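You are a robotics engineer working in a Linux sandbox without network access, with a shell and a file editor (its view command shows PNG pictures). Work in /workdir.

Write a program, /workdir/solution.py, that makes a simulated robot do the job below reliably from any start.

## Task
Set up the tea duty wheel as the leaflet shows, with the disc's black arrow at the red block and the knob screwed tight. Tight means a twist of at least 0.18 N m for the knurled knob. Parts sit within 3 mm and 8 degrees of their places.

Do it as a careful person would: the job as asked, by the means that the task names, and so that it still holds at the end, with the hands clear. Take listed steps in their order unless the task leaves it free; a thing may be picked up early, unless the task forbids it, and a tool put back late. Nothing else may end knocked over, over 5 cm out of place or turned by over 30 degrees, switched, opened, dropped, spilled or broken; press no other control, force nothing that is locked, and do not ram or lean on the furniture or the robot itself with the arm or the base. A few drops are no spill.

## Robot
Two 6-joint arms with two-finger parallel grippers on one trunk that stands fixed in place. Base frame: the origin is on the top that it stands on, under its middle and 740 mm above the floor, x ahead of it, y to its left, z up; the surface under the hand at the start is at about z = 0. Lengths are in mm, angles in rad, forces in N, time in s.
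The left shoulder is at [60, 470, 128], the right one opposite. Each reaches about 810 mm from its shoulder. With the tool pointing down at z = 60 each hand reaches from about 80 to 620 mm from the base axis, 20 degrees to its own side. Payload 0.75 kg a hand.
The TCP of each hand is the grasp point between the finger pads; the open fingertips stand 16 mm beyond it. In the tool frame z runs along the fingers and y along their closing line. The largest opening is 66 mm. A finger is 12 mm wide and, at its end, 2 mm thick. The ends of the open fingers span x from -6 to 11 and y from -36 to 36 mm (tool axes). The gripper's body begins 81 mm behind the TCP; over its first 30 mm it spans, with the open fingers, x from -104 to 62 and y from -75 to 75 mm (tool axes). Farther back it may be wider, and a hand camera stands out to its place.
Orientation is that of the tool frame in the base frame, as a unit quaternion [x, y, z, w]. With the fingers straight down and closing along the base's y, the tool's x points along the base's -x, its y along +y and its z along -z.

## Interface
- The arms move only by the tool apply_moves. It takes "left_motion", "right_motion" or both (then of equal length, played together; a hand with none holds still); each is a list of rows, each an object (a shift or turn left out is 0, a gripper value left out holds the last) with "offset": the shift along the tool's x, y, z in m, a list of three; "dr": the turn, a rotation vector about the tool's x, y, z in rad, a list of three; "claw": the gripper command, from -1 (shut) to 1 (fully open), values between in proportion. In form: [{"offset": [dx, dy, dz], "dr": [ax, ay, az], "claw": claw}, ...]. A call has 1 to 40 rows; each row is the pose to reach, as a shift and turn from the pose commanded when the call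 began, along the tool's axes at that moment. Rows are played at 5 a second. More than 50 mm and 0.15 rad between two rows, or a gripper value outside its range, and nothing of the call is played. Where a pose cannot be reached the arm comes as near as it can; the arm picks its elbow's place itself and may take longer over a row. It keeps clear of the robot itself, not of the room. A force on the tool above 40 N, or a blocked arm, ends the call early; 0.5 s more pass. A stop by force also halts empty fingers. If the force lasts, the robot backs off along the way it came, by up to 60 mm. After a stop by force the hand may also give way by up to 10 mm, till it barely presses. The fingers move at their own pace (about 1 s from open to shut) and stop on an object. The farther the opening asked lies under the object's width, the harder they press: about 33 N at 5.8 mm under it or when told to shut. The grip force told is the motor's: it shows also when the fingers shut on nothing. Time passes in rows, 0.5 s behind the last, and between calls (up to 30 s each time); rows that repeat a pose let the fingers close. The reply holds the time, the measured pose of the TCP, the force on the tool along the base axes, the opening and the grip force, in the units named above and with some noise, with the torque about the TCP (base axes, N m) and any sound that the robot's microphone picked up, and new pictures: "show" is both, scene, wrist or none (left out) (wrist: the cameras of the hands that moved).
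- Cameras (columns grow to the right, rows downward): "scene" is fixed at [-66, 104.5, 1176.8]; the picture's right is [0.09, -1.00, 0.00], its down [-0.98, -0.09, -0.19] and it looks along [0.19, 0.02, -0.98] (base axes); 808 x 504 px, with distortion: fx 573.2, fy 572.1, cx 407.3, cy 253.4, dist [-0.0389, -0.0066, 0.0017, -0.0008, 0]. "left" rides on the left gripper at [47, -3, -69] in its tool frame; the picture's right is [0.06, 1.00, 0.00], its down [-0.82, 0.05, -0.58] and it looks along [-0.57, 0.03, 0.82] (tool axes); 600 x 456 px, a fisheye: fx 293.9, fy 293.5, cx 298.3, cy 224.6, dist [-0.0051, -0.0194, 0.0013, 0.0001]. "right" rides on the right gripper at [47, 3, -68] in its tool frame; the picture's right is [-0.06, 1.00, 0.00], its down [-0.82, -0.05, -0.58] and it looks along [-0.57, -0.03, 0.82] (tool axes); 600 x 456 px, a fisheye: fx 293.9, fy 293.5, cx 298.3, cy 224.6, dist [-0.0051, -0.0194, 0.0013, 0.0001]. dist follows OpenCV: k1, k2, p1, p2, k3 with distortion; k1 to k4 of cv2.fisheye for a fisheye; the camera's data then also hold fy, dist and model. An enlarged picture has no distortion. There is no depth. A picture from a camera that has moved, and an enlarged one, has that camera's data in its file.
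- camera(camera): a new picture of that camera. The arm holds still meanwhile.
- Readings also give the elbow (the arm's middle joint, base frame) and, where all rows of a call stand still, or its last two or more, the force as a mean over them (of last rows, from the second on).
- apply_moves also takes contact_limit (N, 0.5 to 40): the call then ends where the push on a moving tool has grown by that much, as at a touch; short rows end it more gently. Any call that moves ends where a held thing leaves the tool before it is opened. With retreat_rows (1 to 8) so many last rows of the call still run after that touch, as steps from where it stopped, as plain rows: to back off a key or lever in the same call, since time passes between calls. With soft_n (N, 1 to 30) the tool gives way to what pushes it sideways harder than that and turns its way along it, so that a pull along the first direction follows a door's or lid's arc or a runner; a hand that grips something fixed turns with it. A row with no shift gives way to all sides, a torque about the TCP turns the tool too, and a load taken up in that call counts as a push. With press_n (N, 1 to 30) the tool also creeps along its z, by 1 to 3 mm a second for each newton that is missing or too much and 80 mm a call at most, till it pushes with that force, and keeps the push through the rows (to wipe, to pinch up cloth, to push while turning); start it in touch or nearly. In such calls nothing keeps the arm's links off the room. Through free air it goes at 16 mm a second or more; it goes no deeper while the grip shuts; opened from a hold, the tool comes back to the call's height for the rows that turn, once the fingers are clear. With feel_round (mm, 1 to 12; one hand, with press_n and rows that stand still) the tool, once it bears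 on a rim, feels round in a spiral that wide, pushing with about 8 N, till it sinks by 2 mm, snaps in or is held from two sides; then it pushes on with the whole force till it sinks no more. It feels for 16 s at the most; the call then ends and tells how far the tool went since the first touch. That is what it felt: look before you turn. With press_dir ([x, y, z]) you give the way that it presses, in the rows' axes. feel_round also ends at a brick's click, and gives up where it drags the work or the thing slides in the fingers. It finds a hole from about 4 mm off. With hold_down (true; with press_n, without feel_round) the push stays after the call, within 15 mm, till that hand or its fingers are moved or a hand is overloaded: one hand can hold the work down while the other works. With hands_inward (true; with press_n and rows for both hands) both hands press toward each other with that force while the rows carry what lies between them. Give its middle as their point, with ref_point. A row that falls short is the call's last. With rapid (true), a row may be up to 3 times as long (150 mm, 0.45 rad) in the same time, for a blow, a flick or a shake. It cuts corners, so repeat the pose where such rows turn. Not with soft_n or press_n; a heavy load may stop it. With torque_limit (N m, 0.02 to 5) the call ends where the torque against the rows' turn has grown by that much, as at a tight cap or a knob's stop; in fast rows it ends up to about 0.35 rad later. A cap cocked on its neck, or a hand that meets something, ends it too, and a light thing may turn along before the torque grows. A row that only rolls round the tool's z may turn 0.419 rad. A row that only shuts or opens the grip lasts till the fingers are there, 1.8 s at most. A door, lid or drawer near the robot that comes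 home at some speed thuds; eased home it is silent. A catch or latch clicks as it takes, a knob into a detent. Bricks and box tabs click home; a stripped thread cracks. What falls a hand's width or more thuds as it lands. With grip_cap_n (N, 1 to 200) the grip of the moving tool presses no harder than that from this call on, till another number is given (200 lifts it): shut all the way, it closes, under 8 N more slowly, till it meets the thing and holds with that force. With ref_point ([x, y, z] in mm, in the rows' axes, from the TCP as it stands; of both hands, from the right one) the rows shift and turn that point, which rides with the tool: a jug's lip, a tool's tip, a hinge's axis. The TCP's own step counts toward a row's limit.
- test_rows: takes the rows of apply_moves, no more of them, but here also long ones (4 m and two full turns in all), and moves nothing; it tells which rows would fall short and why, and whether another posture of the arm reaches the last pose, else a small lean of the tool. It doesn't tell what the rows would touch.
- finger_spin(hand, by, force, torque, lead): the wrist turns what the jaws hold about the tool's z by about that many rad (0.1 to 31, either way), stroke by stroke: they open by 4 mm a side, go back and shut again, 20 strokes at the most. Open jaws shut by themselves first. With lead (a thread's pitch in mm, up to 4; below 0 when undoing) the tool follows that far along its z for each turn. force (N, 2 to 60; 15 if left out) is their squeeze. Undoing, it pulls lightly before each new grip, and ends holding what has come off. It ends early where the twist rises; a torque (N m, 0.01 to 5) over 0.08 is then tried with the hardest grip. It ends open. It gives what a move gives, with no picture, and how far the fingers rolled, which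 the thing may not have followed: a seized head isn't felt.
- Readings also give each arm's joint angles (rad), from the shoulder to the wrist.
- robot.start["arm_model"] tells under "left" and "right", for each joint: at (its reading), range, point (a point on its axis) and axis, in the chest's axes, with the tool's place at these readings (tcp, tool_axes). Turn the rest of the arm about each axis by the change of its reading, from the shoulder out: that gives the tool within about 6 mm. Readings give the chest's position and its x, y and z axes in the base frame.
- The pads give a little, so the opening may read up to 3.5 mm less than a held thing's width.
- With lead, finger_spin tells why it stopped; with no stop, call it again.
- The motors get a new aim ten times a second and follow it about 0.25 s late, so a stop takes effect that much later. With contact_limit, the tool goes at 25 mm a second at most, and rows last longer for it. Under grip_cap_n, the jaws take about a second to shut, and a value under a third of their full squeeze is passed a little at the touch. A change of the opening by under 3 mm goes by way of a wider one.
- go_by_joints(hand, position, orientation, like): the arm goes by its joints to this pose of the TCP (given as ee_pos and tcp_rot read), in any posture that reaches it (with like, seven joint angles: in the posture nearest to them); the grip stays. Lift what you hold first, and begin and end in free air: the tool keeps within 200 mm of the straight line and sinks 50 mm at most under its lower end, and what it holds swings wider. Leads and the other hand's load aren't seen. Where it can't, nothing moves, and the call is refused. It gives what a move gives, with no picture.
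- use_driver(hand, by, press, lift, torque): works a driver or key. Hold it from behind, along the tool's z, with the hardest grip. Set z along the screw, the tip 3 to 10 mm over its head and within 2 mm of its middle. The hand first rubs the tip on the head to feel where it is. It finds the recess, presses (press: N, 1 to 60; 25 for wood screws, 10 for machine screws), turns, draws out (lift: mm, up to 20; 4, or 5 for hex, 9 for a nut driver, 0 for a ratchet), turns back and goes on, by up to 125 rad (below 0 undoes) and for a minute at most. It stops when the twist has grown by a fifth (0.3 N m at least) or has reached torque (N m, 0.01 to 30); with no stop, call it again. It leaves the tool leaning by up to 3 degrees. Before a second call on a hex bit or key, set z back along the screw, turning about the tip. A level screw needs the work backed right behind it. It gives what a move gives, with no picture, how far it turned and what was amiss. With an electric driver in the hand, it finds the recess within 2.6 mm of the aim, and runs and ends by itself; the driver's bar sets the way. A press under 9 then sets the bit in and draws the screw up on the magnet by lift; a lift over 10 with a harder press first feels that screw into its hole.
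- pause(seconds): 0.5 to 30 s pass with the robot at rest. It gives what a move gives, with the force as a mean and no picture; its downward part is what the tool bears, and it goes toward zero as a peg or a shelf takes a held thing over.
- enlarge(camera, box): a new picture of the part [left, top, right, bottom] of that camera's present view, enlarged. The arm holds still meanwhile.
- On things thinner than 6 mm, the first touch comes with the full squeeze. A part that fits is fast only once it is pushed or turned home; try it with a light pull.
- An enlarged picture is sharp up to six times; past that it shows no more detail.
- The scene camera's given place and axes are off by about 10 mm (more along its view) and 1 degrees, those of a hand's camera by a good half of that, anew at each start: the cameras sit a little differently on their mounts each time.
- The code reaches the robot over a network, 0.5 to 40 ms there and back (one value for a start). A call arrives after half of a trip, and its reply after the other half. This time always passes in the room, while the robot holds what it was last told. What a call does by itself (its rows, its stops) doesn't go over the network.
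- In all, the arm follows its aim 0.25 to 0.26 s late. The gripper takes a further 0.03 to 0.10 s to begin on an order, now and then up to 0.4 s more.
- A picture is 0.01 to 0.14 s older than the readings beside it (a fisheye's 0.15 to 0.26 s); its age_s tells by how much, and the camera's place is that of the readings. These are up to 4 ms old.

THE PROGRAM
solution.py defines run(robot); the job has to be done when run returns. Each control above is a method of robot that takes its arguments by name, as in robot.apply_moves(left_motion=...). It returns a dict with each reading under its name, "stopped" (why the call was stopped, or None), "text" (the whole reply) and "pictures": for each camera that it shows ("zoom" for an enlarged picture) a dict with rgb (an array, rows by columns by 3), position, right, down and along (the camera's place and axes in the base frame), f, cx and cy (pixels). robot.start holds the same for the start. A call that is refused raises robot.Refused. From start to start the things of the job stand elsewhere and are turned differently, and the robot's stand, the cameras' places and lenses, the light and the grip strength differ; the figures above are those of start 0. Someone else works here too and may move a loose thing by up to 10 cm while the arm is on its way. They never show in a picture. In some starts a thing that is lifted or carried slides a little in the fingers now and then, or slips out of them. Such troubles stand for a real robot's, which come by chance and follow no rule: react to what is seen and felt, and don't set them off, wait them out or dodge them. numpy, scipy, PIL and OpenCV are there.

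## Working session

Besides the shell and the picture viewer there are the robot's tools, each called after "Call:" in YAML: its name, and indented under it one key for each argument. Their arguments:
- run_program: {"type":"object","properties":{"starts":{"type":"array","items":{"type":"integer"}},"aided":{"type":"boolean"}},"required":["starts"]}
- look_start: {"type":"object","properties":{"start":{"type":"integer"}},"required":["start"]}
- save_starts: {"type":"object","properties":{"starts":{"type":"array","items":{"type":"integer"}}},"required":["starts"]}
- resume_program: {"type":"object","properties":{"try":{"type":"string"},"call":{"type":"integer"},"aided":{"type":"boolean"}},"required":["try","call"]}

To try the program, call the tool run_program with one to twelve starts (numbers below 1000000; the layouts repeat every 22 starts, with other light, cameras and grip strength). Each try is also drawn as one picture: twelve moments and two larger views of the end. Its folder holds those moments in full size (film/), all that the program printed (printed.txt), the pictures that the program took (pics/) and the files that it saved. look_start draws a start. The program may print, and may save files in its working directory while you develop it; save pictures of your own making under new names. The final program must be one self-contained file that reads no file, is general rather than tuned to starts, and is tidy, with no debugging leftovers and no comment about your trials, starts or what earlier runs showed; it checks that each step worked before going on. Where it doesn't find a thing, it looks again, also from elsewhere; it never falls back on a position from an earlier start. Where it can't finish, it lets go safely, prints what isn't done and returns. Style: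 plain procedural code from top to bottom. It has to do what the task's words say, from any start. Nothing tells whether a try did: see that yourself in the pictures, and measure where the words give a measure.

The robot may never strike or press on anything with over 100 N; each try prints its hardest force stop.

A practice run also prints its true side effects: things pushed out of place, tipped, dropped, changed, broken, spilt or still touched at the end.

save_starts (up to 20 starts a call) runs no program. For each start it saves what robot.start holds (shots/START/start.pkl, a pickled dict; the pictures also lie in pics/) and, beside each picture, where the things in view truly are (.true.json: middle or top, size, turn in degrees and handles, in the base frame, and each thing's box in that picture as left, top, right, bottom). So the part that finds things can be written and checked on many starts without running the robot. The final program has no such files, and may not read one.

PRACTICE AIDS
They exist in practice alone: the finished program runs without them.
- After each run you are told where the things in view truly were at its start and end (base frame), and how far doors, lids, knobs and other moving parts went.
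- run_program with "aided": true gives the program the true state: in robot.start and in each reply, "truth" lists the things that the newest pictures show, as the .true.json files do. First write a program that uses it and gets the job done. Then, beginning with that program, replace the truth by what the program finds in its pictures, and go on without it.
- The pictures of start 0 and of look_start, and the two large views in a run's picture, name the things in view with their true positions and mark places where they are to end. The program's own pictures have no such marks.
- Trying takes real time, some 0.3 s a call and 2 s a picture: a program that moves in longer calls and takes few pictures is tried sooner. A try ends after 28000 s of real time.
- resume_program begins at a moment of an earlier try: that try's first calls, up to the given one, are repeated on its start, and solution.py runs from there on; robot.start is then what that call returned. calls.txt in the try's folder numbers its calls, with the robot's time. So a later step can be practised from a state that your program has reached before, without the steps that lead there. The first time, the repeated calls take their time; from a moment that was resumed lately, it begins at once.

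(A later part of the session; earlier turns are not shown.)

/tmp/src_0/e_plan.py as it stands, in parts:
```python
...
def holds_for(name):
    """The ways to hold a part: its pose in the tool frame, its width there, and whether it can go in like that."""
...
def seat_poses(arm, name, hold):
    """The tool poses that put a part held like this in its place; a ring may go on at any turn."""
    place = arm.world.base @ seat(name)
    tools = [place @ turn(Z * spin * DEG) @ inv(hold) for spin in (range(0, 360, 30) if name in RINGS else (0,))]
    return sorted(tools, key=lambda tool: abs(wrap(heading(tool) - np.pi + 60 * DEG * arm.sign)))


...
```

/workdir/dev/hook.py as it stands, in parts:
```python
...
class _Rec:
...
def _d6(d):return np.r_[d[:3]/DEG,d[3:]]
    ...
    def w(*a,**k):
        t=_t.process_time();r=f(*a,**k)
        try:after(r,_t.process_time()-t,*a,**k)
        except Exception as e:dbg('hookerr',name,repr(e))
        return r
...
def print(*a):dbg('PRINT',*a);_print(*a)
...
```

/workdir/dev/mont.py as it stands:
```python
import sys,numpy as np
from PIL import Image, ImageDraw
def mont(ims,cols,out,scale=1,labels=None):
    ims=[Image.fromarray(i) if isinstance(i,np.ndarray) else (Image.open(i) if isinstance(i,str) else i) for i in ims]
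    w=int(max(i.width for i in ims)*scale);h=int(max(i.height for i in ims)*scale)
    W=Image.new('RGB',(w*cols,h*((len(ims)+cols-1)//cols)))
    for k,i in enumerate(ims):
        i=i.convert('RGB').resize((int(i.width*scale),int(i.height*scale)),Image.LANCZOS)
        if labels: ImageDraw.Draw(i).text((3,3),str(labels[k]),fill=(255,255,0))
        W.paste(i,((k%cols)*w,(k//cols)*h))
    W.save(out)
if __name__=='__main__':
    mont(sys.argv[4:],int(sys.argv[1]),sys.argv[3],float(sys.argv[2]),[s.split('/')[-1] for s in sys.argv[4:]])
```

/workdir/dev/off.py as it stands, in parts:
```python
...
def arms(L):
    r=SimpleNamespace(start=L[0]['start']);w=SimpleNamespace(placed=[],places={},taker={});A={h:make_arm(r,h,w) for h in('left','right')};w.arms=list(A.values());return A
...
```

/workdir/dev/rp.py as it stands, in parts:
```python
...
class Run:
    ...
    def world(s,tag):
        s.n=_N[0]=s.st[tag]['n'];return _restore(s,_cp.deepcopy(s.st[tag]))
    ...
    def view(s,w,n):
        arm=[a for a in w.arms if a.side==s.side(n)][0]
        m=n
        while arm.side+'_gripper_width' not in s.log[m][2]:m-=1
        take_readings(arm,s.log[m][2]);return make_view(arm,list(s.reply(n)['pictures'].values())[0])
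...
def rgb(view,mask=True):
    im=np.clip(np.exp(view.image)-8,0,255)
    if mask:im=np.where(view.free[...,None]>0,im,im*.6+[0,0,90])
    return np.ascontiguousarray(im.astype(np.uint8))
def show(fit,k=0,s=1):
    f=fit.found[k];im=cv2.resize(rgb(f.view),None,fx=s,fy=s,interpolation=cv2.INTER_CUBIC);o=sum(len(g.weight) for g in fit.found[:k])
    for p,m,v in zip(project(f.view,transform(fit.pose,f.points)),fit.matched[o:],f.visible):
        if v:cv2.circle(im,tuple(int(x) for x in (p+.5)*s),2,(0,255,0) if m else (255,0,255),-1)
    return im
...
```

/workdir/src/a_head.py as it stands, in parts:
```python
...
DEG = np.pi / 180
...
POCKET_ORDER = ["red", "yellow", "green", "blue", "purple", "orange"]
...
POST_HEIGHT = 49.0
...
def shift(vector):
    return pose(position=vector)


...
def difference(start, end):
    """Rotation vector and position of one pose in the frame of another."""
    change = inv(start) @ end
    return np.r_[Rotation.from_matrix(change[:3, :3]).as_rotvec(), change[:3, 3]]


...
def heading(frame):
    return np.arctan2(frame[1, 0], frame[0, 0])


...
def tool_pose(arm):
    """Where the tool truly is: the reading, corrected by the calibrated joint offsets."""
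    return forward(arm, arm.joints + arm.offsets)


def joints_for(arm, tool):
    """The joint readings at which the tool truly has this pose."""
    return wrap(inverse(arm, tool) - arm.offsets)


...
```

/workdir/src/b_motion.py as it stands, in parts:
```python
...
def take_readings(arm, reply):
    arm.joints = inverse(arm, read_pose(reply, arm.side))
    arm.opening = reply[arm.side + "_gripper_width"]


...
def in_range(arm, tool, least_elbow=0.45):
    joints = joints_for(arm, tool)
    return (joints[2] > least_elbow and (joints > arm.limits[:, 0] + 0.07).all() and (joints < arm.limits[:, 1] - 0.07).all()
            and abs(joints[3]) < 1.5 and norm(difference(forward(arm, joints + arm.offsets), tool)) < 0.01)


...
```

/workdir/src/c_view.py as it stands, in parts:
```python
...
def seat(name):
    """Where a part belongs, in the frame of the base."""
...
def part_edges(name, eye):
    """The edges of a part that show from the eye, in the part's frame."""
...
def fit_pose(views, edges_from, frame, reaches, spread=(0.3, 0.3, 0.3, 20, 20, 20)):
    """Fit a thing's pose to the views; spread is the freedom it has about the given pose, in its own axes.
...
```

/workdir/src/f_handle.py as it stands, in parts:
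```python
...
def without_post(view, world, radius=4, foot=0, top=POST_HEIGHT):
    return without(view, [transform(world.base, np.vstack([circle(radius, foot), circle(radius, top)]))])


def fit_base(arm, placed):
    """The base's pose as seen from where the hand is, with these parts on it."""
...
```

```bash
cd /workdir; sed -n '1p;10p;30p;60p' /tmp/mon.txt; pkill -f 'seq 1 240'; for s in 55 45; do echo == $s; sed -n '/INSTALLED spacer/,$p' runs/018_start$s/dbg.txt | cut -c1-190 | head -42; done; grep -h inspect runs/018_*/dbg.txt | grep -v disc | cut -c1-100 | awk 'NR%2==0'
```

```text
12:32:35 Mem: 3984 356 3399 13 451 3628 load average: 0.70, 0.65, 0.35 2
12:37:05 Mem: 3984 1771 1996 13 434 2213 load average: 4.31, 2.68, 1.24 34
12:47:08 Mem: 3984 1399 2256 13 558 2584 load average: 2.84, 3.55, 2.66 34
13:02:09 Mem: 3984 1458 2268 13 493 2526 load average: 0.60, 1.39, 1.96 26
== 55
[619] INSTALLED spacer True 9.31
[619] CHECKPOINT spacer
[628] fit_part disc 0.84 343 [ 276.6  -194.12   19.93] near [ 277.65 -194.39   17.25] tilt 0.54 2.77
[632]   base [217.08  19.72  26.06] -179.93 0.22 share 0.81 158
[634] plan right disc cost 0.03 w 36.00 holdtilt 0.00 tooltilt 0.54 rest None 1.51
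[640]   refit disc 0.82 159 [-0.41  0.12 -0.   -0.24  0.2  -0.8 ]
[642]   touch [-0.08 -0.09  0.09 -0.72  0.66 -0.1 ]
[644] picked 34.80
[650]   refit disc 0.71 113 [-0.24  0.12 -0.   -0.39  0.37 -0.45]
[652]   base [216.46  18.77  26.81] -179.46 0.23 share 0.64 97
[658]   refit disc 0.86 137 [-0.32  0.11  0.    0.26 -0.08  0.29]
[661]   touch [-0.09  0.19  0.21  1.05  0.32 -3.59]
[662]   touch [ 0.06  0.22 -0.2   1.07  0.21 -6.38]
[665]   refit disc 0.83 131 [ 0.1   0.01  0.    0.03 -0.03  0.04]
[668]   touch [ 0.4  -0.05 -0.3   0.33  0.06  1.91]
[669]   touch [ 0.35 -0.13 -0.22  0.62 -0.27 -0.27]
[671] released
[671] CHECKPOINT disc_put
[677]   base [216.29  19.74  26.26] -179.97 0.17 share 0.72 124
[683]   base [216.73  19.11  26.06] -179.45 0.05 share 0.89 157
[683] inspect disc None share 0.44 126
[694] fit_part disc 0.80 337 [216.56  18.72  44.64] near [216.75  19.42  42.43] tilt 0.31 1.96
[698]   base [216.86  18.4   26.05] -179.49 0.14 share 0.91 170
[700] plan left disc cost 0.02 w 36.00 holdtilt 0.00 tooltilt 0.31 rest None 1.15
[705]   refit disc 0.83 159 [ 0.04  0.03  0.   -0.24  0.12 -0.67]
[707]   touch [-0.1   0.09  0.11  0.87 -0.23 -0.88]
[709] picked 34.80
[714]   refit disc 0.81 128 [-0.35  0.16 -0.   -0.18  0.53 -0.16]
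[716]   base [216.47  18.38  26.75] -179.37 0.18 share 0.69 96
[722]   refit disc 0.90 141 [-0.14 -0.08  0.   -0.05  0.04  0.08]
[725]   touch [-0.    0.    0.01  0.47 -0.52 -0.09]
[726]   touch [ 0.09 -0.13 -0.12 -0.57 -0.17 -1.16]
[728] released
[728] CHECKPOINT disc_put
[734]   base [216.99  19.01  26.46] -179.82 0.05 share 0.79 120
[740]   base [216.47  18.63  26.02] -179.52 0.14 share 0.82 132
[740] inspect disc None share 0.32 89
[749] fit_part disc 0.86 360 [216.83  18.42  44.69] near [216.98  17.41  45.29] tilt 0.26 2.16
[753]   base [216.82  19.23  26.31] -179.83 0.03 share 0.83 151
[755] plan left disc cost 0.02 w 36.00 holdtilt 0.00 tooltilt 0.26 rest None 1.25
[759]   refit disc 0.75 145 [ 0.16  0.18 -0.   -0.08  0.33 -1.09]
[761]   touch [ 0.02 -0.04  0.08 -0.09  0.06 -1.47]
== 45
[621] INSTALLED spacer True 8.51
[621] CHECKPOINT spacer
[630] fit_part disc 0.88 364 [ 239.25 -196.43   18.27] near [ 238.68 -196.25   17.33] tilt 0.20 3.08
[634]   base [196.24  22.28  26.23] 151.51 0.15 share 0.89 178
[636] plan right disc cost 0.01 w 36.00 holdtilt 0.00 tooltilt 0.20 rest None 0.98
[640]   refit disc 0.88 168 [-0.06 -0.04  0.    0.07 -0.44  0.03]
[642]   touch [ 0.01 -0.44  0.29 -0.09  0.49 -1.27]
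[643]   touch [-0.04 -0.34 -0.06  0.35  0.42 -0.97]
[645] picked 34.60
[646] PRINT disc: the right arm finds no way to where it should go
[647]   touch [-0.11  0.1  -0.11  0.3   0.11  0.13]
[652]   touch [ 0.15  0.04  0.15  0.3  -0.37 -0.61]
[654] released
[665] fit_part disc 0.87 359 [ 370.5  -200.33   18.58] near [ 369.94 -200.61   17.61] tilt 0.47 2.81
[669]   base [196.69  22.39  26.1 ] 151.58 0.10 share 0.82 161
[671] plan right disc cost 0.02 w 36.00 holdtilt 0.00 tooltilt 0.47 rest None 1.38
[676]   refit disc 0.86 165 [-0.11  0.35 -0.   -0.13  0.14 -0.11]
[678]   touch [-0.07  0.01  0.22  0.15 -0.62 -0.21]
[680] picked 35.10
[686]   refit disc 0.34 53 [ 0.99  1.99 -0.    0.01 -0.36  0.65]
[686]   refit disc 0.82 129 [-2.22  0.31 -0.   -0.34  0.06 -0.05]
[686]   refit disc 0.81 127 [-2.21  0.3  -0.   -0.74  0.45  1.87]
[686]   refit disc 0.65 101 [-3.72 -1.92  0.   -0.11 -0.35 -0.79]
[686]   refit disc 0.80 125 [-2.19  0.25 -0.    0.01 -0.34 -1.96]
[686]   refit disc 0.51 79 [-0.89 -0.53  0.    0.52 -0.91 -0.23]
[686]   refit disc 0.81 127 [ 0.42  2.71 -0.    0.79 -1.21  0.54]
[686]   refit disc 0.74 116 [ 0.61  3.02 -0.    0.68 -1.03  2.38]
[686]   refit disc 0.53 82 [-0.66 -0.53  0.   -0.82  0.42 -0.68]
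[688]   base [196.61  22.63  26.21] 151.68 0.11 share 0.77 86
[694]   refit disc 0.55 84 [-0.44  0.09  0.   -0.94  0.76  1.67]
[694]   refit disc 0.90 138 [ 1.09 -0.27  0.   -0.18  0.33  0.96]
[694]   refit disc 0.90 138 [ 1.09 -0.27  0.    0.29 -0.12 -0.93]
[694]   refit disc 0.90 138 [ 1.09 -0.27  0.   -0.64  0.77  2.85]
[694]   refit disc 0.90 139 [-1.94 -2.89  0.   -0.2   0.37  0.76]
[694]   refit disc 0.94 144 [ 3.84  2.13  0.    0.68 -0.78  3.43]
[694]   refit disc 0.87 134 [ 3.26  1.68  0.    0.25 -0.36  4.94]
[694]   refit disc 0.90 138 [-1.94 -2.89  0.    0.35 -0.18 -1.08]
[694]   refit disc 0.89 136 [ 4.08  2.32 -0.   -0.16  0.3   1.14]
[697]   touch [-0.12  0.35 -0.28  0.56 -0.82 -1.52]
[698]   touch [-0.19  0.34 -0.15  0.94 -0.46 -1.29]
[699]   touch [-0.19  0.34 -0.15  1.27 -0.62 -1.27]
[701] released
[344] inspect yellow [-2.26 -1.09 -0.01  0.09 -0.63 -1.08] share 0.89 297
[443] inspect orange [ 1.99  1.43 -0.06 -0.56  0.85 -0.65] share 0.87 269
[294] inspect green [-4.92  2.35 -0.14 -0.05 -0.86  0.02] share 0.68 203
[398] inspect red [ 4.84 -1.55 -0.26  0.59  0.7   0.44] share 0.53 164
[496] inspect purple [-2.14 -1.76  0.42  0.64 -1.51 -0.31] share 0.75 224
[572] inspect blue [ 3.62  1.46 -0.06 -0.43  1.    0.96] share 0.73 226
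[285] inspect green [-1.8   1.98  0.12  0.26 -1.46 -1.51] share 0.78 231
[386] inspect red [-0.99  0.24  0.13  0.45 -0.72 -2.19] share 0.96 318
[567] inspect purple [-0.18 -1.22 -0.42  0.43 -0.13 -0.62] share 0.70 216
[669] inspect blue [-1.8   2.05 -0.06 -0.12 -0.   -0.01] share 0.72 215
[293] inspect green [-1.55  0.06 -0.41 -0.23 -1.05 -2.5 ] share 0.80 264
[392] inspect red [-0.45 -1.35  0.05 -0.23 -0.74 -1.2 ] share 0.77 254
[556] inspect purple [ 1.99  2.1   0.44 -0.24  0.4  -0.37] share 0.73 224
[657] inspect blue [-2.29 -2.01  0.18  0.37 -0.21 -0.08] share 0.79 235
[300] inspect green [ 0.64 -1.19  0.66  0.43 -0.35 -0.53] share 0.68 225
[400] inspect red [ 0.91  0.08  0.77 -0.35 -0.05  0.09] share 0.74 247
[516] inspect purple [-5.79 -0.06  0.12  0.18 -1.55 -1.53] share 0.73 243
[325] inspect green [-0.68  1.59 -0.42  0.1  -0.19 -1.22] share 0.62 229
[425] inspect red [-3.89 -0.8   0.11 -0.3  -0.53 -0.32] share 0.74 245
[722] inspect purple [-2.16 -0.48  0.4   0.15 -1.05 -0.85] share 0.67 223
[824] inspect spacer [ 0.84  0.73  0.   -0.71  0.2   1.41] share 0.96 128
[351] inspect yellow [-0.66 -0.43 -0.03 -0.42 -0.79 -0.56] share 0.89 295
[451] inspect orange [ 1.47  1.31  0.36 -0.52  0.22 -1.15] share 0.88 272
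[561] inspect blue [-2.66  2.49 -0.5  -0.55 -0.37  0.81] share 0.78 258
```

```bash
cd /workdir && cat > /tmp/t.py <<'E'
exec(open('/workdir/dev/rp.py').read())
R=Run('018_start55');w=R.world('spacer');P=[n for n in R.pics if 671<n<=683];print([(n,R.log[n][0]) for n in P])
arm=w.active;ims=[]
for mode in (0,1):
  views=[]
  for a,b in zip(P[::2],P[1::2]):
    v=R.view(w,a);R.n=b-2;base=fit_base(arm,w.placed+['disc']) if mode else w.base
    v=without_post(v,w,13,seat('washer')[2,3]-4,POST_HEIGHT+13)
    views.append(SimpleNamespace(**{**vars(v),'camera':inv(base)@v.camera}))
  for h in (0,4,8):
    f=fit_pose(views,lambda e:part_edges('disc',e),shift(Z*h)@seat('disc'),(3,2,1.4,1,.7));print(mode,h,f.share,f.count,_d6(difference(seat('disc'),f.pose)))
    if h==0:ims+=[show(f,0),show(f,1)]
mont(ims,4,'/tmp/m.png',.8)
E
./py /tmp/t.py | grep -v PRINT
```

```text
[(675, 'enlarge'), (677, 'camera'), (681, 'enlarge'), (683, 'camera')]
0 0 0.8241379310344827 239 [ 0.3   0.42 -0.79  0.36 -0.5  -0.78]
0 4 0.8247422680412371 240 [ 0.29  0.43 -0.7   0.34 -0.5  -0.83]
0 8 0.3951048951048951 113 [ 1.23  5.06  0.38  0.33 -0.57  3.13]
[677]   base [216.28  19.74  26.26] -179.97 0.17 share 0.72 123
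[683]   base [216.74  19.1   26.06] -179.44 0.05 share 0.89 157
1 0 0.5979381443298969 174 [ 0.24  0.4  -7.77  0.03 -0.33  0.12]
1 4 0.6219931271477663 181 [ 0.35  0.46  5.02  0.08 -0.41 -0.34]
1 8 0.45774647887323944 130 [ 3.17  4.88  0.47 -0.1  -0.17  3.49]
```

View /tmp/m.png

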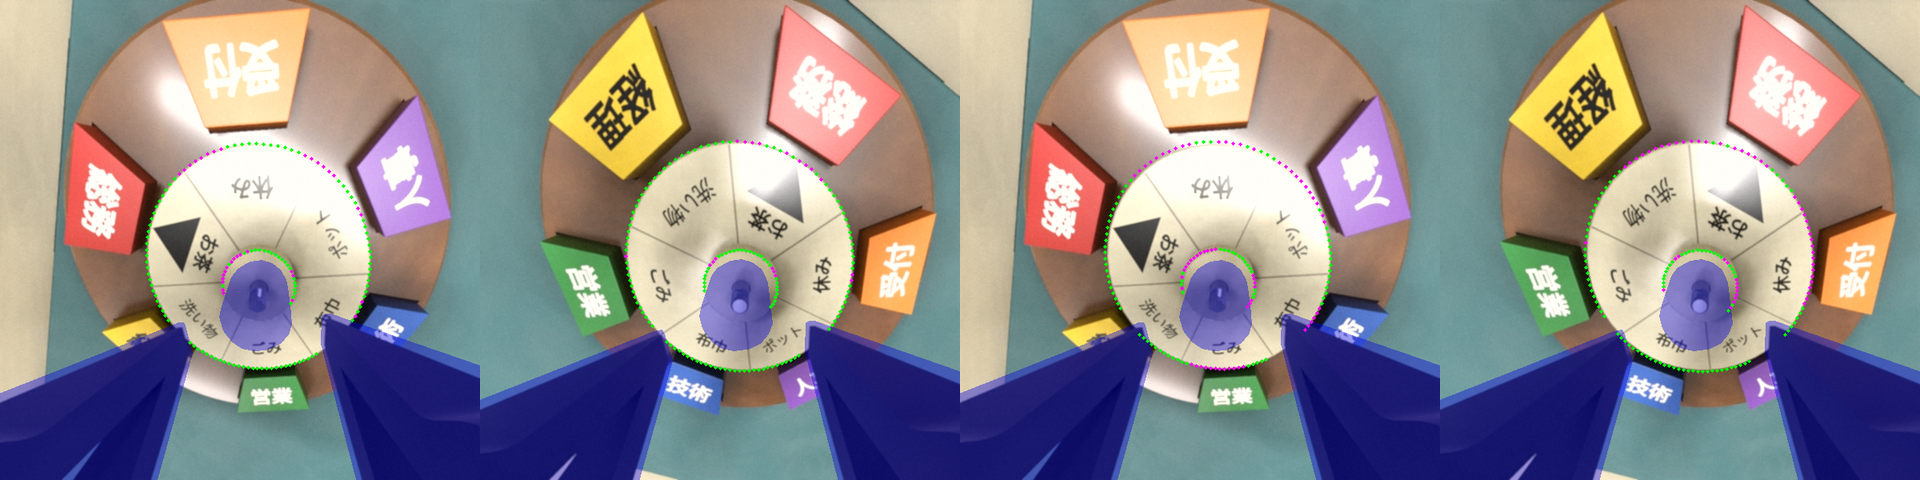

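```bash
cd /workdir && sed -n '/INSTALLED blue/,$p' runs/018_start50/dbg.txt | cut -c1-200 | head -40; cat > /tmp/t.py <<'E'
exec(open('/workdir/dev/rp.py').read())
R=Run('018_start50');w=R.world('blue');P=[n for n in R.pics if n>R.n][:8]
mont([rgb(R.view(w,n)) for n in P if R.log[n][0]=='enlarge'],4,'/tmp/m.png',.7,P)
E
./py /tmp/t.py | grep -v PRINT
```

```text
[566] INSTALLED blue True 8.20
[566] CHECKPOINT blue
[577] fit_part spacer 0.54 123 [  86.81 -288.64   -0.89] near [  90. -292.   20.] tilt 25.28 1.78
[585] plan right spacer cost 7.89 w 32.00 holdtilt 20.00 tooltilt 5.83 rest None 2.37
[590]   refit spacer 0.57 51 [ 0.01  0.    0.   -0.72  0.02 -1.44]
[592] STOPPED apply_moves stopped in row 4 (right hand): the force on the tool passed its limit at 52 N (the readings are from after the stop); the commanded pose is now the measured one
[592] PRINT spacer: the right arm stopped: stopped in row 4 (right hand): the force on the tool passed its limit at 52 N (the readings are from after the stop); the commanded pose is now the measured 
[603] fit_part spacer 0.56 126 [  89.31 -288.47    1.29] near [  86.81 -288.64   -0.89] tilt 37.87 1.99
[606] plan right spacer cost 5.49 w 32.00 holdtilt 40.00 tooltilt 12.10 rest [ 250. -130.   10.] 0.86
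[610]   refit spacer 0.48 51 [-0.01  0.01  0.    0.06 -0.15 -1.69]
[610] PRINT spacer: it is no longer where it was
[621] fit_part spacer 0.68 157 [  91.26 -305.28   15.22] near [  89.31 -288.47    1.29] tilt 68.47 1.83
[623] plan right spacer cost 7.53 w 32.00 holdtilt 20.00 tooltilt 49.02 rest None 0.82
[628]   refit spacer 0.28 25 [ 0.01  0.01 -0.   -1.13 -0.02 -1.32]
[628] PRINT spacer: it is no longer where it was
[639] fit_part spacer 0.55 123 [  88.08 -290.21   -0.49] near [  91.26 -305.28   15.22] tilt 20.76 2.28
[641] plan right spacer cost 8.74 w 32.00 holdtilt 20.00 tooltilt 4.41 rest None 0.64
[645]   refit spacer 0.48 43 [ 0.    0.01  0.    0.35  0.89 -2.57]
[645] PRINT spacer: it is no longer where it was
[656] fit_part spacer 0.60 130 [  90.07 -283.55   -8.69] near [  88.08 -290.21   -0.49] tilt 34.82 2.23
[657] PRINT spacer: the right hand cannot get at it
[663] PRINT spacer: the left arm finds no way to where it should go
[717] survey 15.60 {'disc': [(253, -264)], 'red': [], 'yellow': [], 'green': [], 'blue': [], 'purple': [], 'orange': [], 'washer': [(42, -176)], 'knob': [(104, -342), (82, -290), (256, -264), (154, -4
[726] fit_part spacer 0.52 118 [  89.67 -289.45    5.93] near [  90. -290.   20.] tilt 29.11 1.47
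[728] plan right spacer cost 2.12 w 32.00 holdtilt 10.00 tooltilt 19.86 rest None 1.11
[733]   refit spacer 0.56 50 [-0.03  0.    0.   -0.88  0.78 -3.89]
[735] STOPPED apply_moves stopped in row 6 (right hand): the force on the tool passed its limit at 40 N (the readings are from after the stop); the commanded pose is now the measured one
[735] PRINT spacer: the right arm stopped: stopped in row 6 (right hand): the force on the tool passed its limit at 40 N (the readings are from after the stop); the commanded pose is now the measured 
[746] fit_part spacer 0.58 126 [  86.94 -289.37   -2.07] near [  89.67 -289.45    5.93] tilt 10.58 1.82
[748] plan right spacer cost 6.45 w 32.00 holdtilt 10.00 tooltilt 0.94 rest None 0.46
[752]   refit spacer 0.52 47 [-0.01 -0.01 -0.   -0.85  0.45 -0.65]
[754]   touch [ 0.44 -0.3  -0.35 -1.94 -1.07 -4.17]
[755]   touch [ 0.46 -0.19 -0.24 -1.95 -1.09 -4.08]
[755] PRINT spacer: the fingers came down on something
[756] STOPPED apply_moves stopped in row 1 (right hand): the force on the tool passed its limit at 76 N (the readings are from after the stop); the commanded pose is now the measured one
[766] fit_part spacer 0.52 119 [  88.22 -294.77    1.37] near [  86.94 -289.37   -2.07] tilt 27.25 1.36
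[768] plan right spacer cost 9.12 w 32.00 holdtilt 20.00 tooltilt 10.55 rest None 0.46
[772]   refit spacer 0.54 49 [ 0.   -0.    0.   -0.96 -0.37 -2.14]
[774] STOPPED apply_moves stopped in row 4 (right hand): the force on the tool passed its limit at 62 N (the readings are from after the stop); the commanded pose is now the measured one
[774] PRINT spacer: the right arm stopped: stopped in row 4 (right hand): the force on the tool passed its limit at 62 N (the readings are from after the stop); the commanded pose is now the measured 
```

View /tmp/m.png

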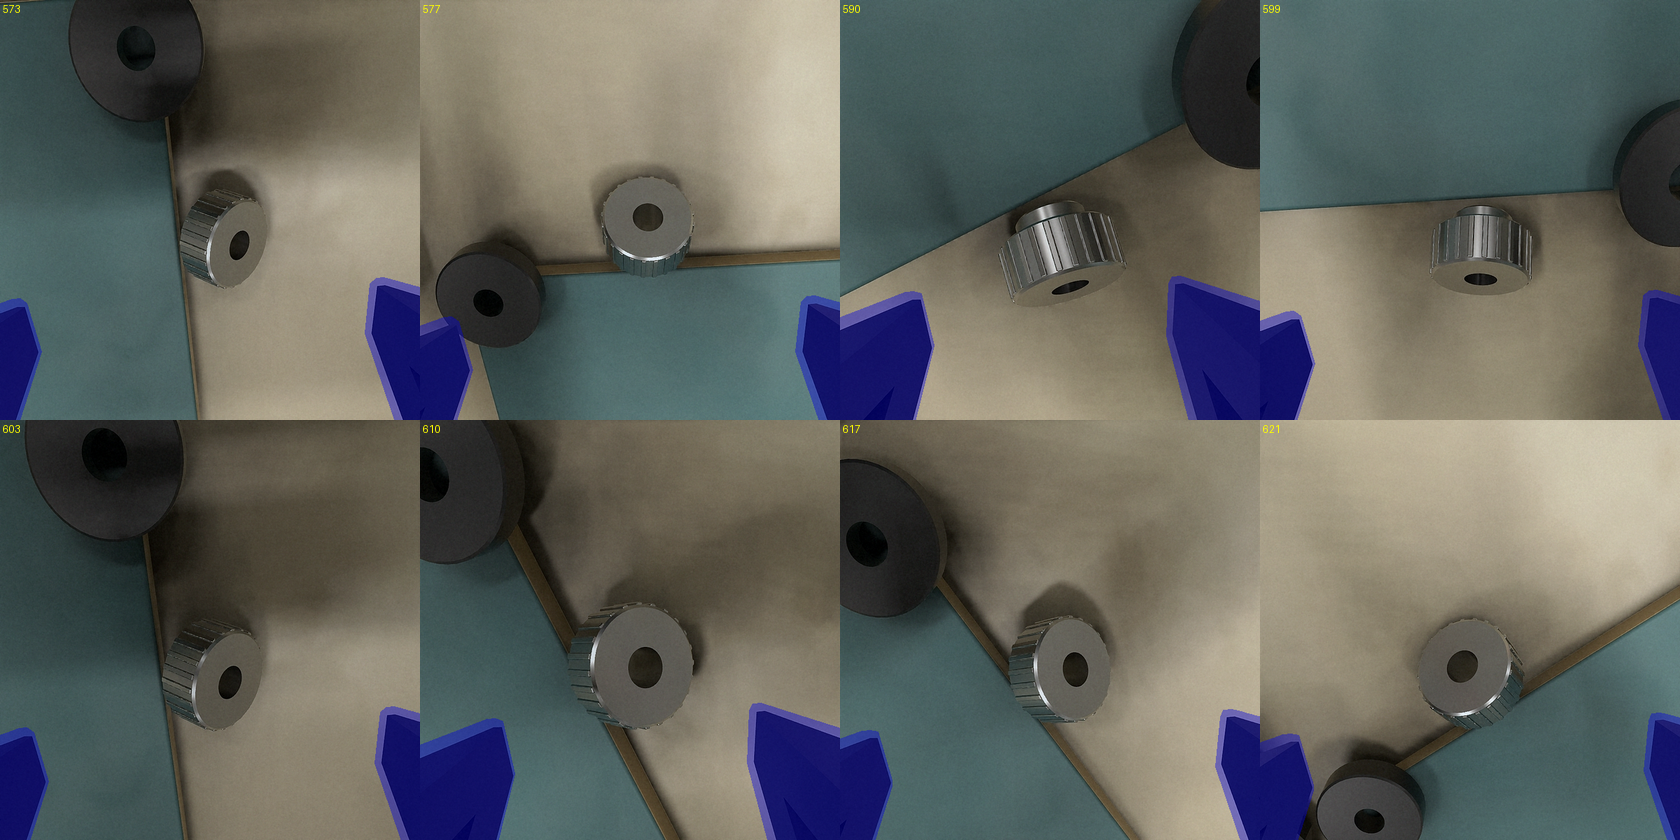

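```bash
cd /workdir && cat > /tmp/t.py <<'E'
exec(open('/workdir/dev/rp.py').read())
R=Run('018_start50');w=R.world('blue');arm=w.arms[0]
for n in [591,592,593,594,753,754,755,756,757]:
    nm,k,r=R.log[n];take_readings(arm,r);print(n,nm,len(k.get('right_motion',[])),k.get('right_motion',[0])[-1] and {a:np.round(b,4).tolist() for a,b in k['right_motion'][-1].items()},tool_pose(arm)[:3,3],r['right_ft_force'],r['right_gripper_width'],(r['stopped'] or '')[:40])
for s in (44,45,47,48,50,51,53,55):
    R=Run('018_start%d'%s);F=[max(norm(r['left_ft_force']),norm(r['right_ft_force'])) for _,k,r in R.log[1:] if 'left_ft_force' in r];print(s,np.quantile(F,[.5,.9,.99,1]))
    for n in range(1,len(R.log)):
        t=R.log[n][2].get('text','')
        if R.log[n][0]=='apply_moves' and 'out of reach' in t:print('   ',n,[l for l in t.split('\n') if 'reach' in l],len(list(R.log[n][1].values())[0]))
E
./py /tmp/t.py | grep -v PRINT | cut -c1-330; sed -n '/INSTALLED purple/,$p' runs/018_start44/dbg.txt | cut -c1-200 | head -34
```

```text
591 apply_moves 6 {'dr': [0.0003, 0.004, -0.0019], 'offset': [0.0006, -0.0001, 0.0232]} [  90.04 -287.81   36.06] [0.8, -1.1, 3.3] 45.1 
592 apply_moves 6 {'dr': [-0.0008, 0.0023, 0.0006], 'offset': [0.0001, -0.0004, 0.022]} [  89.07 -286.28   27.82] [-0.6, 0.2, 4.6] 44.6 stopped in row 4 (right hand): the force
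593 apply_moves 3 {'claw': 1.0} [  88.58 -286.66   28.32] [-1.5, -1.2, 2.9] 65.6 
594 apply_moves 12 {'dr': [0.0065, -0.0013, -0.003], 'offset': [-0.0025, 0.0002, -0.0732]} [  95.62 -286.61   96.1 ] [0.4, 1.1, -3.6] 65.9 
753 apply_moves 6 {'dr': [0.0013, 0.0069, 0.0045], 'offset': [0.0013, 0.0004, 0.023]} [  84.04 -288.71   34.65] [0.0, 1.1, 3.5] 45.1 
754 apply_moves 6 {'dr': [0.0003, 0.0024, 0.0007], 'offset': [0.0005, -0.0003, 0.0221]} [  82.26 -287.1    16.53] [-2.5, -8.3, 31.6] 43.2 
755 apply_moves 4 {'dr': [0.0001, -0.0001, 0.0034], 'offset': [0.0006, -0.0002, -0.0]} [  82.26 -287.08   16.43] [-3.6, -8.6, 32.6] 43.2 
756 apply_moves 3 {'claw': 1.0} [  80.88 -289.65   16.44] [-1.0, -1.1, -0.1] 44.0 stopped in row 1 (right hand): the force
757 apply_moves 12 {'dr': [0.0069, -0.0053, -0.0043], 'offset': [-0.0019, -0.0002, -0.0726]} [  81.83 -289.67   85.12] [0.1, 0.7, -3.8] 44.0 
44 [ 4.97  7.16 11.78 15.27]
45 [ 4.45 10.09 14.42 16.05]
47 [ 4.67 10.01 12.44 14.31]
    389 ["left hand out of reach, approached as far as the arm can: row 23 (row 23: the arm would meet the robot's body; short by 3.0 mm and 0.0 rad)"] 24
48 [ 4.52  9.81 14.   16.46]
50 [ 4.48  8.33 13.3  33.91]
51 [ 4.02  8.99 13.3  17.28]
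    906 ["right hand out of reach, approached as far as the arm can: row 14 (row 14: the arm would meet the robot's body; short by 4.0 mm and 0.0 rad)"] 18
53 [ 3.86  7.37 10.91 13.52]
55 [ 4.12 10.22 13.29 17.97]
[495] INSTALLED purple True 7.66
[495] CHECKPOINT purple
[504] fit_part blue 0.67 186 [ 76.86 220.64  12.7 ] near [ 76. 216.  20.] tilt 87.23 8.40
[506] plan left blue cost 8.55 w 30 holdtilt 27.00 tooltilt 56.40 rest None 1.82
[512]   refit blue 0.41 75 [ 0.34  0.12 -0.31 -2.1  -1.96 -5.57]
[512] PRINT blue: it is no longer where it was
[524] fit_part blue 0.40 149 [ 81.55 220.69  20.04] near [ 76.86 220.64  12.7 ] tilt 110.10 8.53
[576] survey 19.07 {'disc': [(236, -195)], 'red': [], 'yellow': [], 'green': [], 'blue': [(76, 216)], 'purple': [], 'orange': [], 'washer': [(50, -100)], 'knob': [(38, -252), (154, -338), (238, -194),
[587] fit_part blue 0.76 268 [ 75.63 213.95  15.2 ] near [ 76. 216.  20.] tilt 91.25 5.47
[592] plan left blue cost 2.82 w 52 holdtilt 72.00 tooltilt 19.26 rest [270. 160.  10.] 1.92
[596]   refit blue 0.84 157 [-0.33  0.05  0.38 -0.12 -0.72  0.04]
[598]   touch [-0.17 -0.01  0.08  0.48 -0.17 -0.61]
[600] STOPPED apply_moves stopped in row 6 (left hand): the held thing left the tool; the commanded pose is now the measured one
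[600] PRINT blue: the left arm stopped: stopped in row 6 (left hand): the held thing left the tool; the commanded pose is now the measured one
[655] survey 16.35 {'disc': [(236, -195)], 'red': [], 'yellow': [], 'green': [], 'blue': [(76, 216)], 'purple': [], 'orange': [], 'washer': [(50, -98)], 'knob': [(38, -252), (154, -338), (238, -192), 
[666] fit_part blue 0.28 87 [ 84.01 221.25  -4.95] near [ 76. 216.  20.] tilt 174.85 6.89
[666] PRINT blue: it is not to be found
[722] survey 16.23 {'disc': [(237, -195)], 'red': [], 'yellow': [], 'green': [], 'blue': [(42, 150)], 'purple': [], 'orange': [], 'washer': [(50, -100)], 'knob': [(38, -252), (154, -338), (238, -194),
[733] fit_part blue 0.72 228 [ 41.61 148.77  14.18] near [ 42. 150.  20.] tilt 90.55 6.31
[738] plan left blue cost 2.78 w 52 holdtilt 72.00 tooltilt 18.55 rest [270. 160.  10.] 2.28
[742]   refit blue 0.88 163 [-0.78  0.38  0.21 -0.18 -0.   -0.02]
[744]   touch [ 0.22  0.08  0.11  0.25 -0.78 -1.32]
[745]   touch [-0.25 -0.11  0.03  0.05 -0.04  0.64]
[747] STOPPED apply_moves stopped in row 6 (left hand): the held thing left the tool; the commanded pose is now the measured one
[747] PRINT blue: the left arm stopped: stopped in row 6 (left hand): the held thing left the tool; the commanded pose is now the measured one
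[801] survey 14.68 {'disc': [(236, -195)], 'red': [], 'yellow': [], 'green': [], 'blue': [(42, 152)], 'purple': [], 'orange': [], 'washer': [(50, -98)], 'knob': [(38, -252), (154, -338), (238, -192), 
[812] fit_part blue 0.75 237 [ 41.93 150.47  15.  ] near [ 42. 152.  20.] tilt 90.50 4.17
[817] plan left blue cost 2.78 w 52 holdtilt 72.00 tooltilt 18.56 rest [270. 160.  10.] 1.90
[821]   refit blue 0.88 163 [-0.6   0.27 -1.07 -0.64 -0.56  0.04]
[823]   touch [-0.15  0.24  0.07  0.13 -0.9  -0.1 ]
[825] STOPPED apply_moves stopped in row 6 (left hand): the held thing left the tool; the commanded pose is now the measured one
[825] PRINT blue: the left arm stopped: stopped in row 6 (left hand): the held thing left the tool; the commanded pose is now the measured one
[879] survey 14.15 {'disc': [(237, -195)], 'red': [], 'yellow': [], 'green': [], 'blue': [(42, 154)], 'purple': [], 'orange': [], 'washer': [(50, -98)], 'knob': [(38, -252), (154, -338), (238, -192), 
[890] fit_part blue 0.71 225 [ 42.76 151.63  15.8 ] near [ 42. 154.  20.] tilt 89.53 5.17
```

```bash
cd /workdir && cat > /tmp/t.py <<'E'
exec(open('/workdir/dev/rp.py').read())
R=Run('018_start44');w=R.world('purple');arm=w.arms[1]
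for n in [598,599,600,601,745,746,747]:
    nm,k,r=R.log[n];take_readings(arm,r);print(n,nm,len(k.get('left_motion',[])),tool_pose(arm)[:3,3],r['left_ft_force'],r['left_gripper_width'],r['left_gripper_force'],(r['stopped'] or '')[:40])
P=[500,504,512,520,524,583,587,596,662,666,729,733]
P=[n for n in R.pics if n>495 and R.log[n][0]=='enlarge'][:12]
mont([rgb(R.view(w,n)) for n in P],6,'/tmp/m.png',.5,P)
E
./py /tmp/t.py | grep -v PRINT | cut -c1-330
```

```text
598 apply_moves 6 [ 69.12 215.17  26.46] [-1.3, -0.7, 3.9] 65.8 0.0 
599 apply_moves 3 [ 69.42 215.67  25.67] [-0.6, 0.9, 4.3] 44.4 33.3 
600 apply_moves 7 [ 70.1 216.   54.4] [0.3, 0.5, 2.8] 0.0 26.2 stopped in row 6 (left hand): the held t
601 apply_moves 3 [ 69.81 215.6   53.9 ] [0.4, -1.1, 1.5] 65.5 0.1 
745 apply_moves 4 [ 47.94 147.45  24.21] [0.6, 0.1, 2.0] 65.5 0.1 
746 apply_moves 3 [ 48.05 147.15  24.01] [-0.6, 1.0, 1.8] 45.5 33.0 
747 apply_moves 7 [ 48.05 147.62  52.06] [0.1, 2.8, 1.8] 0.0 25.8 stopped in row 6 (left hand): the held t
```

View /tmp/m.png

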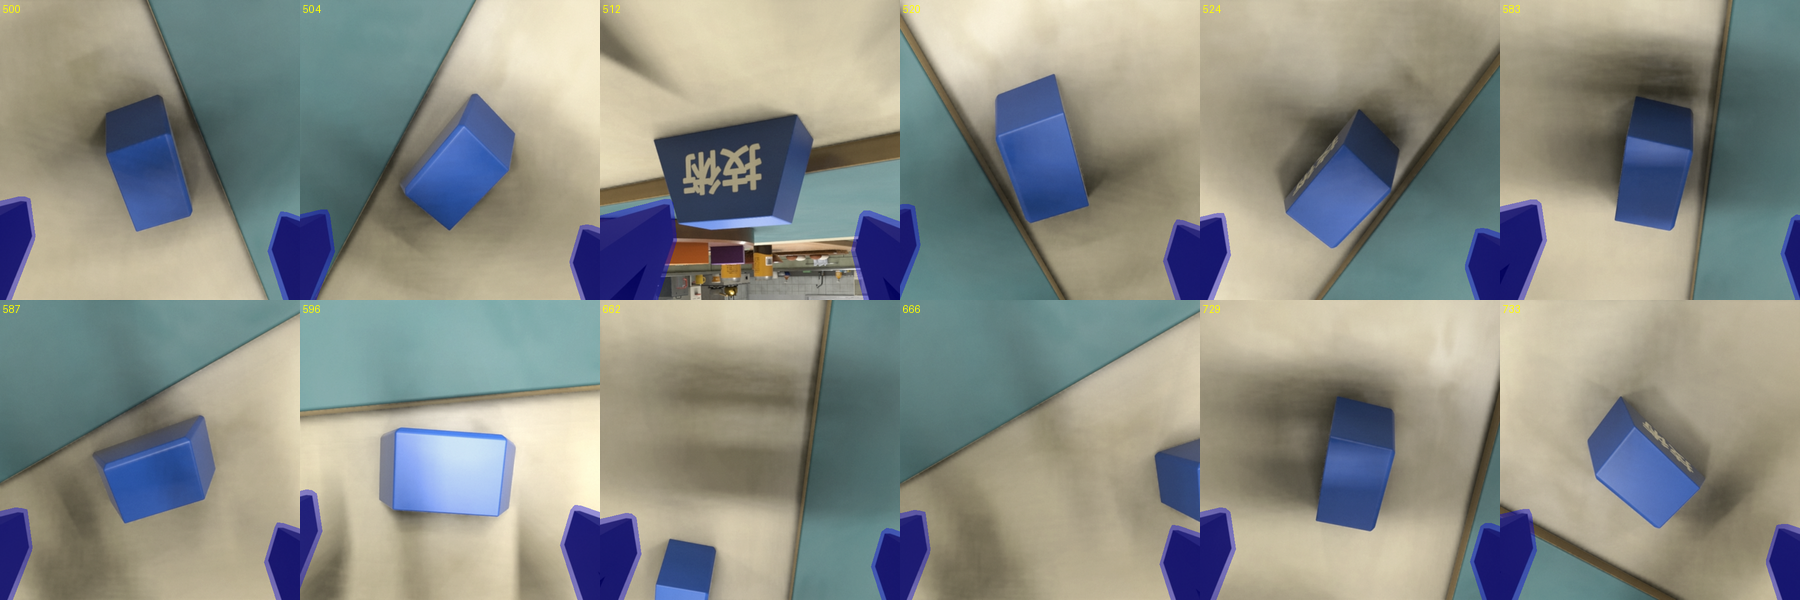

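```bash
cd /workdir && sed -n '/INSTALLED first/,$p' runs/018_start53/dbg.txt | cut -c1-150 | head -16; cat > /tmp/t.py <<'E'
exec(open('/workdir/dev/rp.py').read())
for s in (53,51,45):
  R=Run('018_start%d'%s);w=R.world('survey');print(s,w.base[:3,3],heading(w.base)/DEG)
  for arm in w.arms:
    out=[]
    for n in POCKET_ORDER:
      hs=[h for h in holds_for(n) if h.final]
      e=[max([joints_for(arm,t)[2] if in_range(arm,t,-1) else -1 for h in hs if abs(h.cost-p/12)<.01 for t in seat_poses(arm,n,h.pose)]) for p in (0,9,18,27)]
      out.append(n[:3]+str(np.round(e,2)))
    print('  ',arm.side,*out)
E
./py /tmp/t.py | grep -v PRINT | cut -c1-330; grep -h "plan " runs/018_*/dbg.txt | grep -v -e disc -e "cost 0\.[0-4]" | cut -c1-130 | sort -k4,4 -s | awk 'NR%2' | head -40
```

```text
[234] INSTALLED first look True 82.01
[234] CHECKPOINT first look
[245] fit_part green 0.76 263 [278.8  193.7   21.57] near [278. 194.  20.] tilt 0.21 2.44
[247] plan left green cost 0.05 w 30 holdtilt 0.00 tooltilt 0.21 rest None 1.24
[251]   refit green 0.97 142 [ 0.08  0.24  0.08  0.15 -0.09 -1.83]
[253]   touch [-0.16 -0.06  0.04 -0.69 -0.34 -0.92]
[255] picked 28.90
[255] PRINT green: it cannot be brought to its place as it is held
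[256]   touch [-0.1   0.04  0.02  0.36 -0.75  0.04]
[261]   touch [-0.07 -0.    0.22 -0.94  0.13 -2.91]
[263] released
[274] fit_part green 0.86 265 [251.07 118.88  21.57] near [250.72 119.16  22.31] tilt 0.30 2.59
[276] plan left green cost 0.02 w 30 holdtilt 0.00 tooltilt 0.30 rest None 1.29
[280]   refit green 0.99 146 [-0.09  0.05  0.13  0.07 -0.18 -0.76]
[282]   touch [-0.19 -0.02  0.2  -0.59 -0.21 -0.76]
[284] picked 28.90
53 [193.56 -18.96  26.  ] -179.6414519528381
   right red[1.59 1.76 1.91 2.05] yel[1.86 1.89 1.92 1.95] gre[1.75 1.87 1.99 2.09] blu[1.35 1.52 1.67 1.81] pur[0.99 1.04 1.08 1.11] ora[1.16 1.3  1.43 1.53]
   left red[1.34 1.53 1.7  1.88] yel[0.83 1.02 1.17 1.29] gre[0.58 0.69 0.76 0.82] blu[1.11 1.32 1.5  1.65] pur[1.57 1.7  1.82 1.93] ora[1.68 1.72 1.76 1.79]
51 [207.03 -19.59  26.  ] 151.6216620303619
   right red[1.36 1.54 1.7  1.84] yel[1.75 1.86 1.96 2.05] gre[1.82 1.87 1.92 1.96] blu[1.48 1.66 1.82 1.96] pur[1.08 1.21 1.33 1.42] ora[0.97 1.05 1.11 1.16]
   left red[1.55 1.68 1.8  1.91] yel[1.08 1.3  1.48 1.63] gre[0.5  0.63 0.71 0.77] blu[0.78 0.98 1.14 1.27] pur[1.31 1.5  1.68 1.86] ora[1.66 1.71 1.74 1.78]
45 [196.36  22.44  26.  ] 151.45374536331232
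   right red[1.1  1.31 1.49 1.65] yel[1.56 1.69 1.81 1.91] gre[1.66 1.71 1.75 1.79] blu[1.3  1.49 1.67 1.85] pur[0.76 0.97 1.12 1.24] ora[0.52 0.65 0.74 0.81]
   left red[1.76 1.87 1.98 2.08] yel[1.36 1.53 1.69 1.83] gre[1.   1.06 1.11 1.14] blu[1.14 1.28 1.4  1.5 ] pur[1.57 1.74 1.89 2.03] ora[1.85 1.89 1.93 1.96]
[506] plan left blue cost 8.55 w 30 holdtilt 27.00 tooltilt 56.40 rest None 1.82
[738] plan left blue cost 2.78 w 52 holdtilt 72.00 tooltilt 18.55 rest [270. 160.  10.] 2.28
[895] plan left blue cost 2.76 w 52 holdtilt 72.00 tooltilt 17.53 rest [270. 160.  10.] 1.56
[1056] plan left blue cost 2.76 w 52 holdtilt 72.00 tooltilt 17.35 rest [270. 160.  10.] 1.69
[1216] plan left blue cost 2.81 w 52 holdtilt 72.00 tooltilt 19.01 rest [270. 160.  10.] 0.97
[1376] plan left blue cost 2.83 w 52 holdtilt 72.00 tooltilt 19.57 rest [270. 160.  10.] 1.90
[1534] plan left blue cost 2.77 w 52 holdtilt 72.00 tooltilt 18.60 rest [270. 160.  10.] 1.72
[618] plan left blue cost 8.39 w 30 holdtilt 0.00 tooltilt 9.67 rest None 0.82
[286] plan left green cost 1.09 w 30 holdtilt 9.00 tooltilt 9.44 rest None 1.21
[475] plan left orange cost 1.13 w 30 holdtilt 9.00 tooltilt 9.59 rest None 3.47
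[435] plan left orange cost 1.04 w 30 holdtilt 72.00 tooltilt 24.33 rest [270. 170.  10.] 1.36
[413] plan left orange cost 0.89 w 30 holdtilt 0.00 tooltilt 23.58 rest None 1.47
[585] plan right spacer cost 7.89 w 32.00 holdtilt 20.00 tooltilt 5.83 rest None 2.37
[623] plan right spacer cost 7.53 w 32.00 holdtilt 20.00 tooltilt 49.02 rest None 0.82
[728] plan right spacer cost 2.12 w 32.00 holdtilt 10.00 tooltilt 19.86 rest None 1.11
[768] plan right spacer cost 9.12 w 32.00 holdtilt 20.00 tooltilt 10.55 rest None 0.46
[879] plan right spacer cost 4.43 w 32.00 holdtilt 20.00 tooltilt 45.91 rest None 0.64
```

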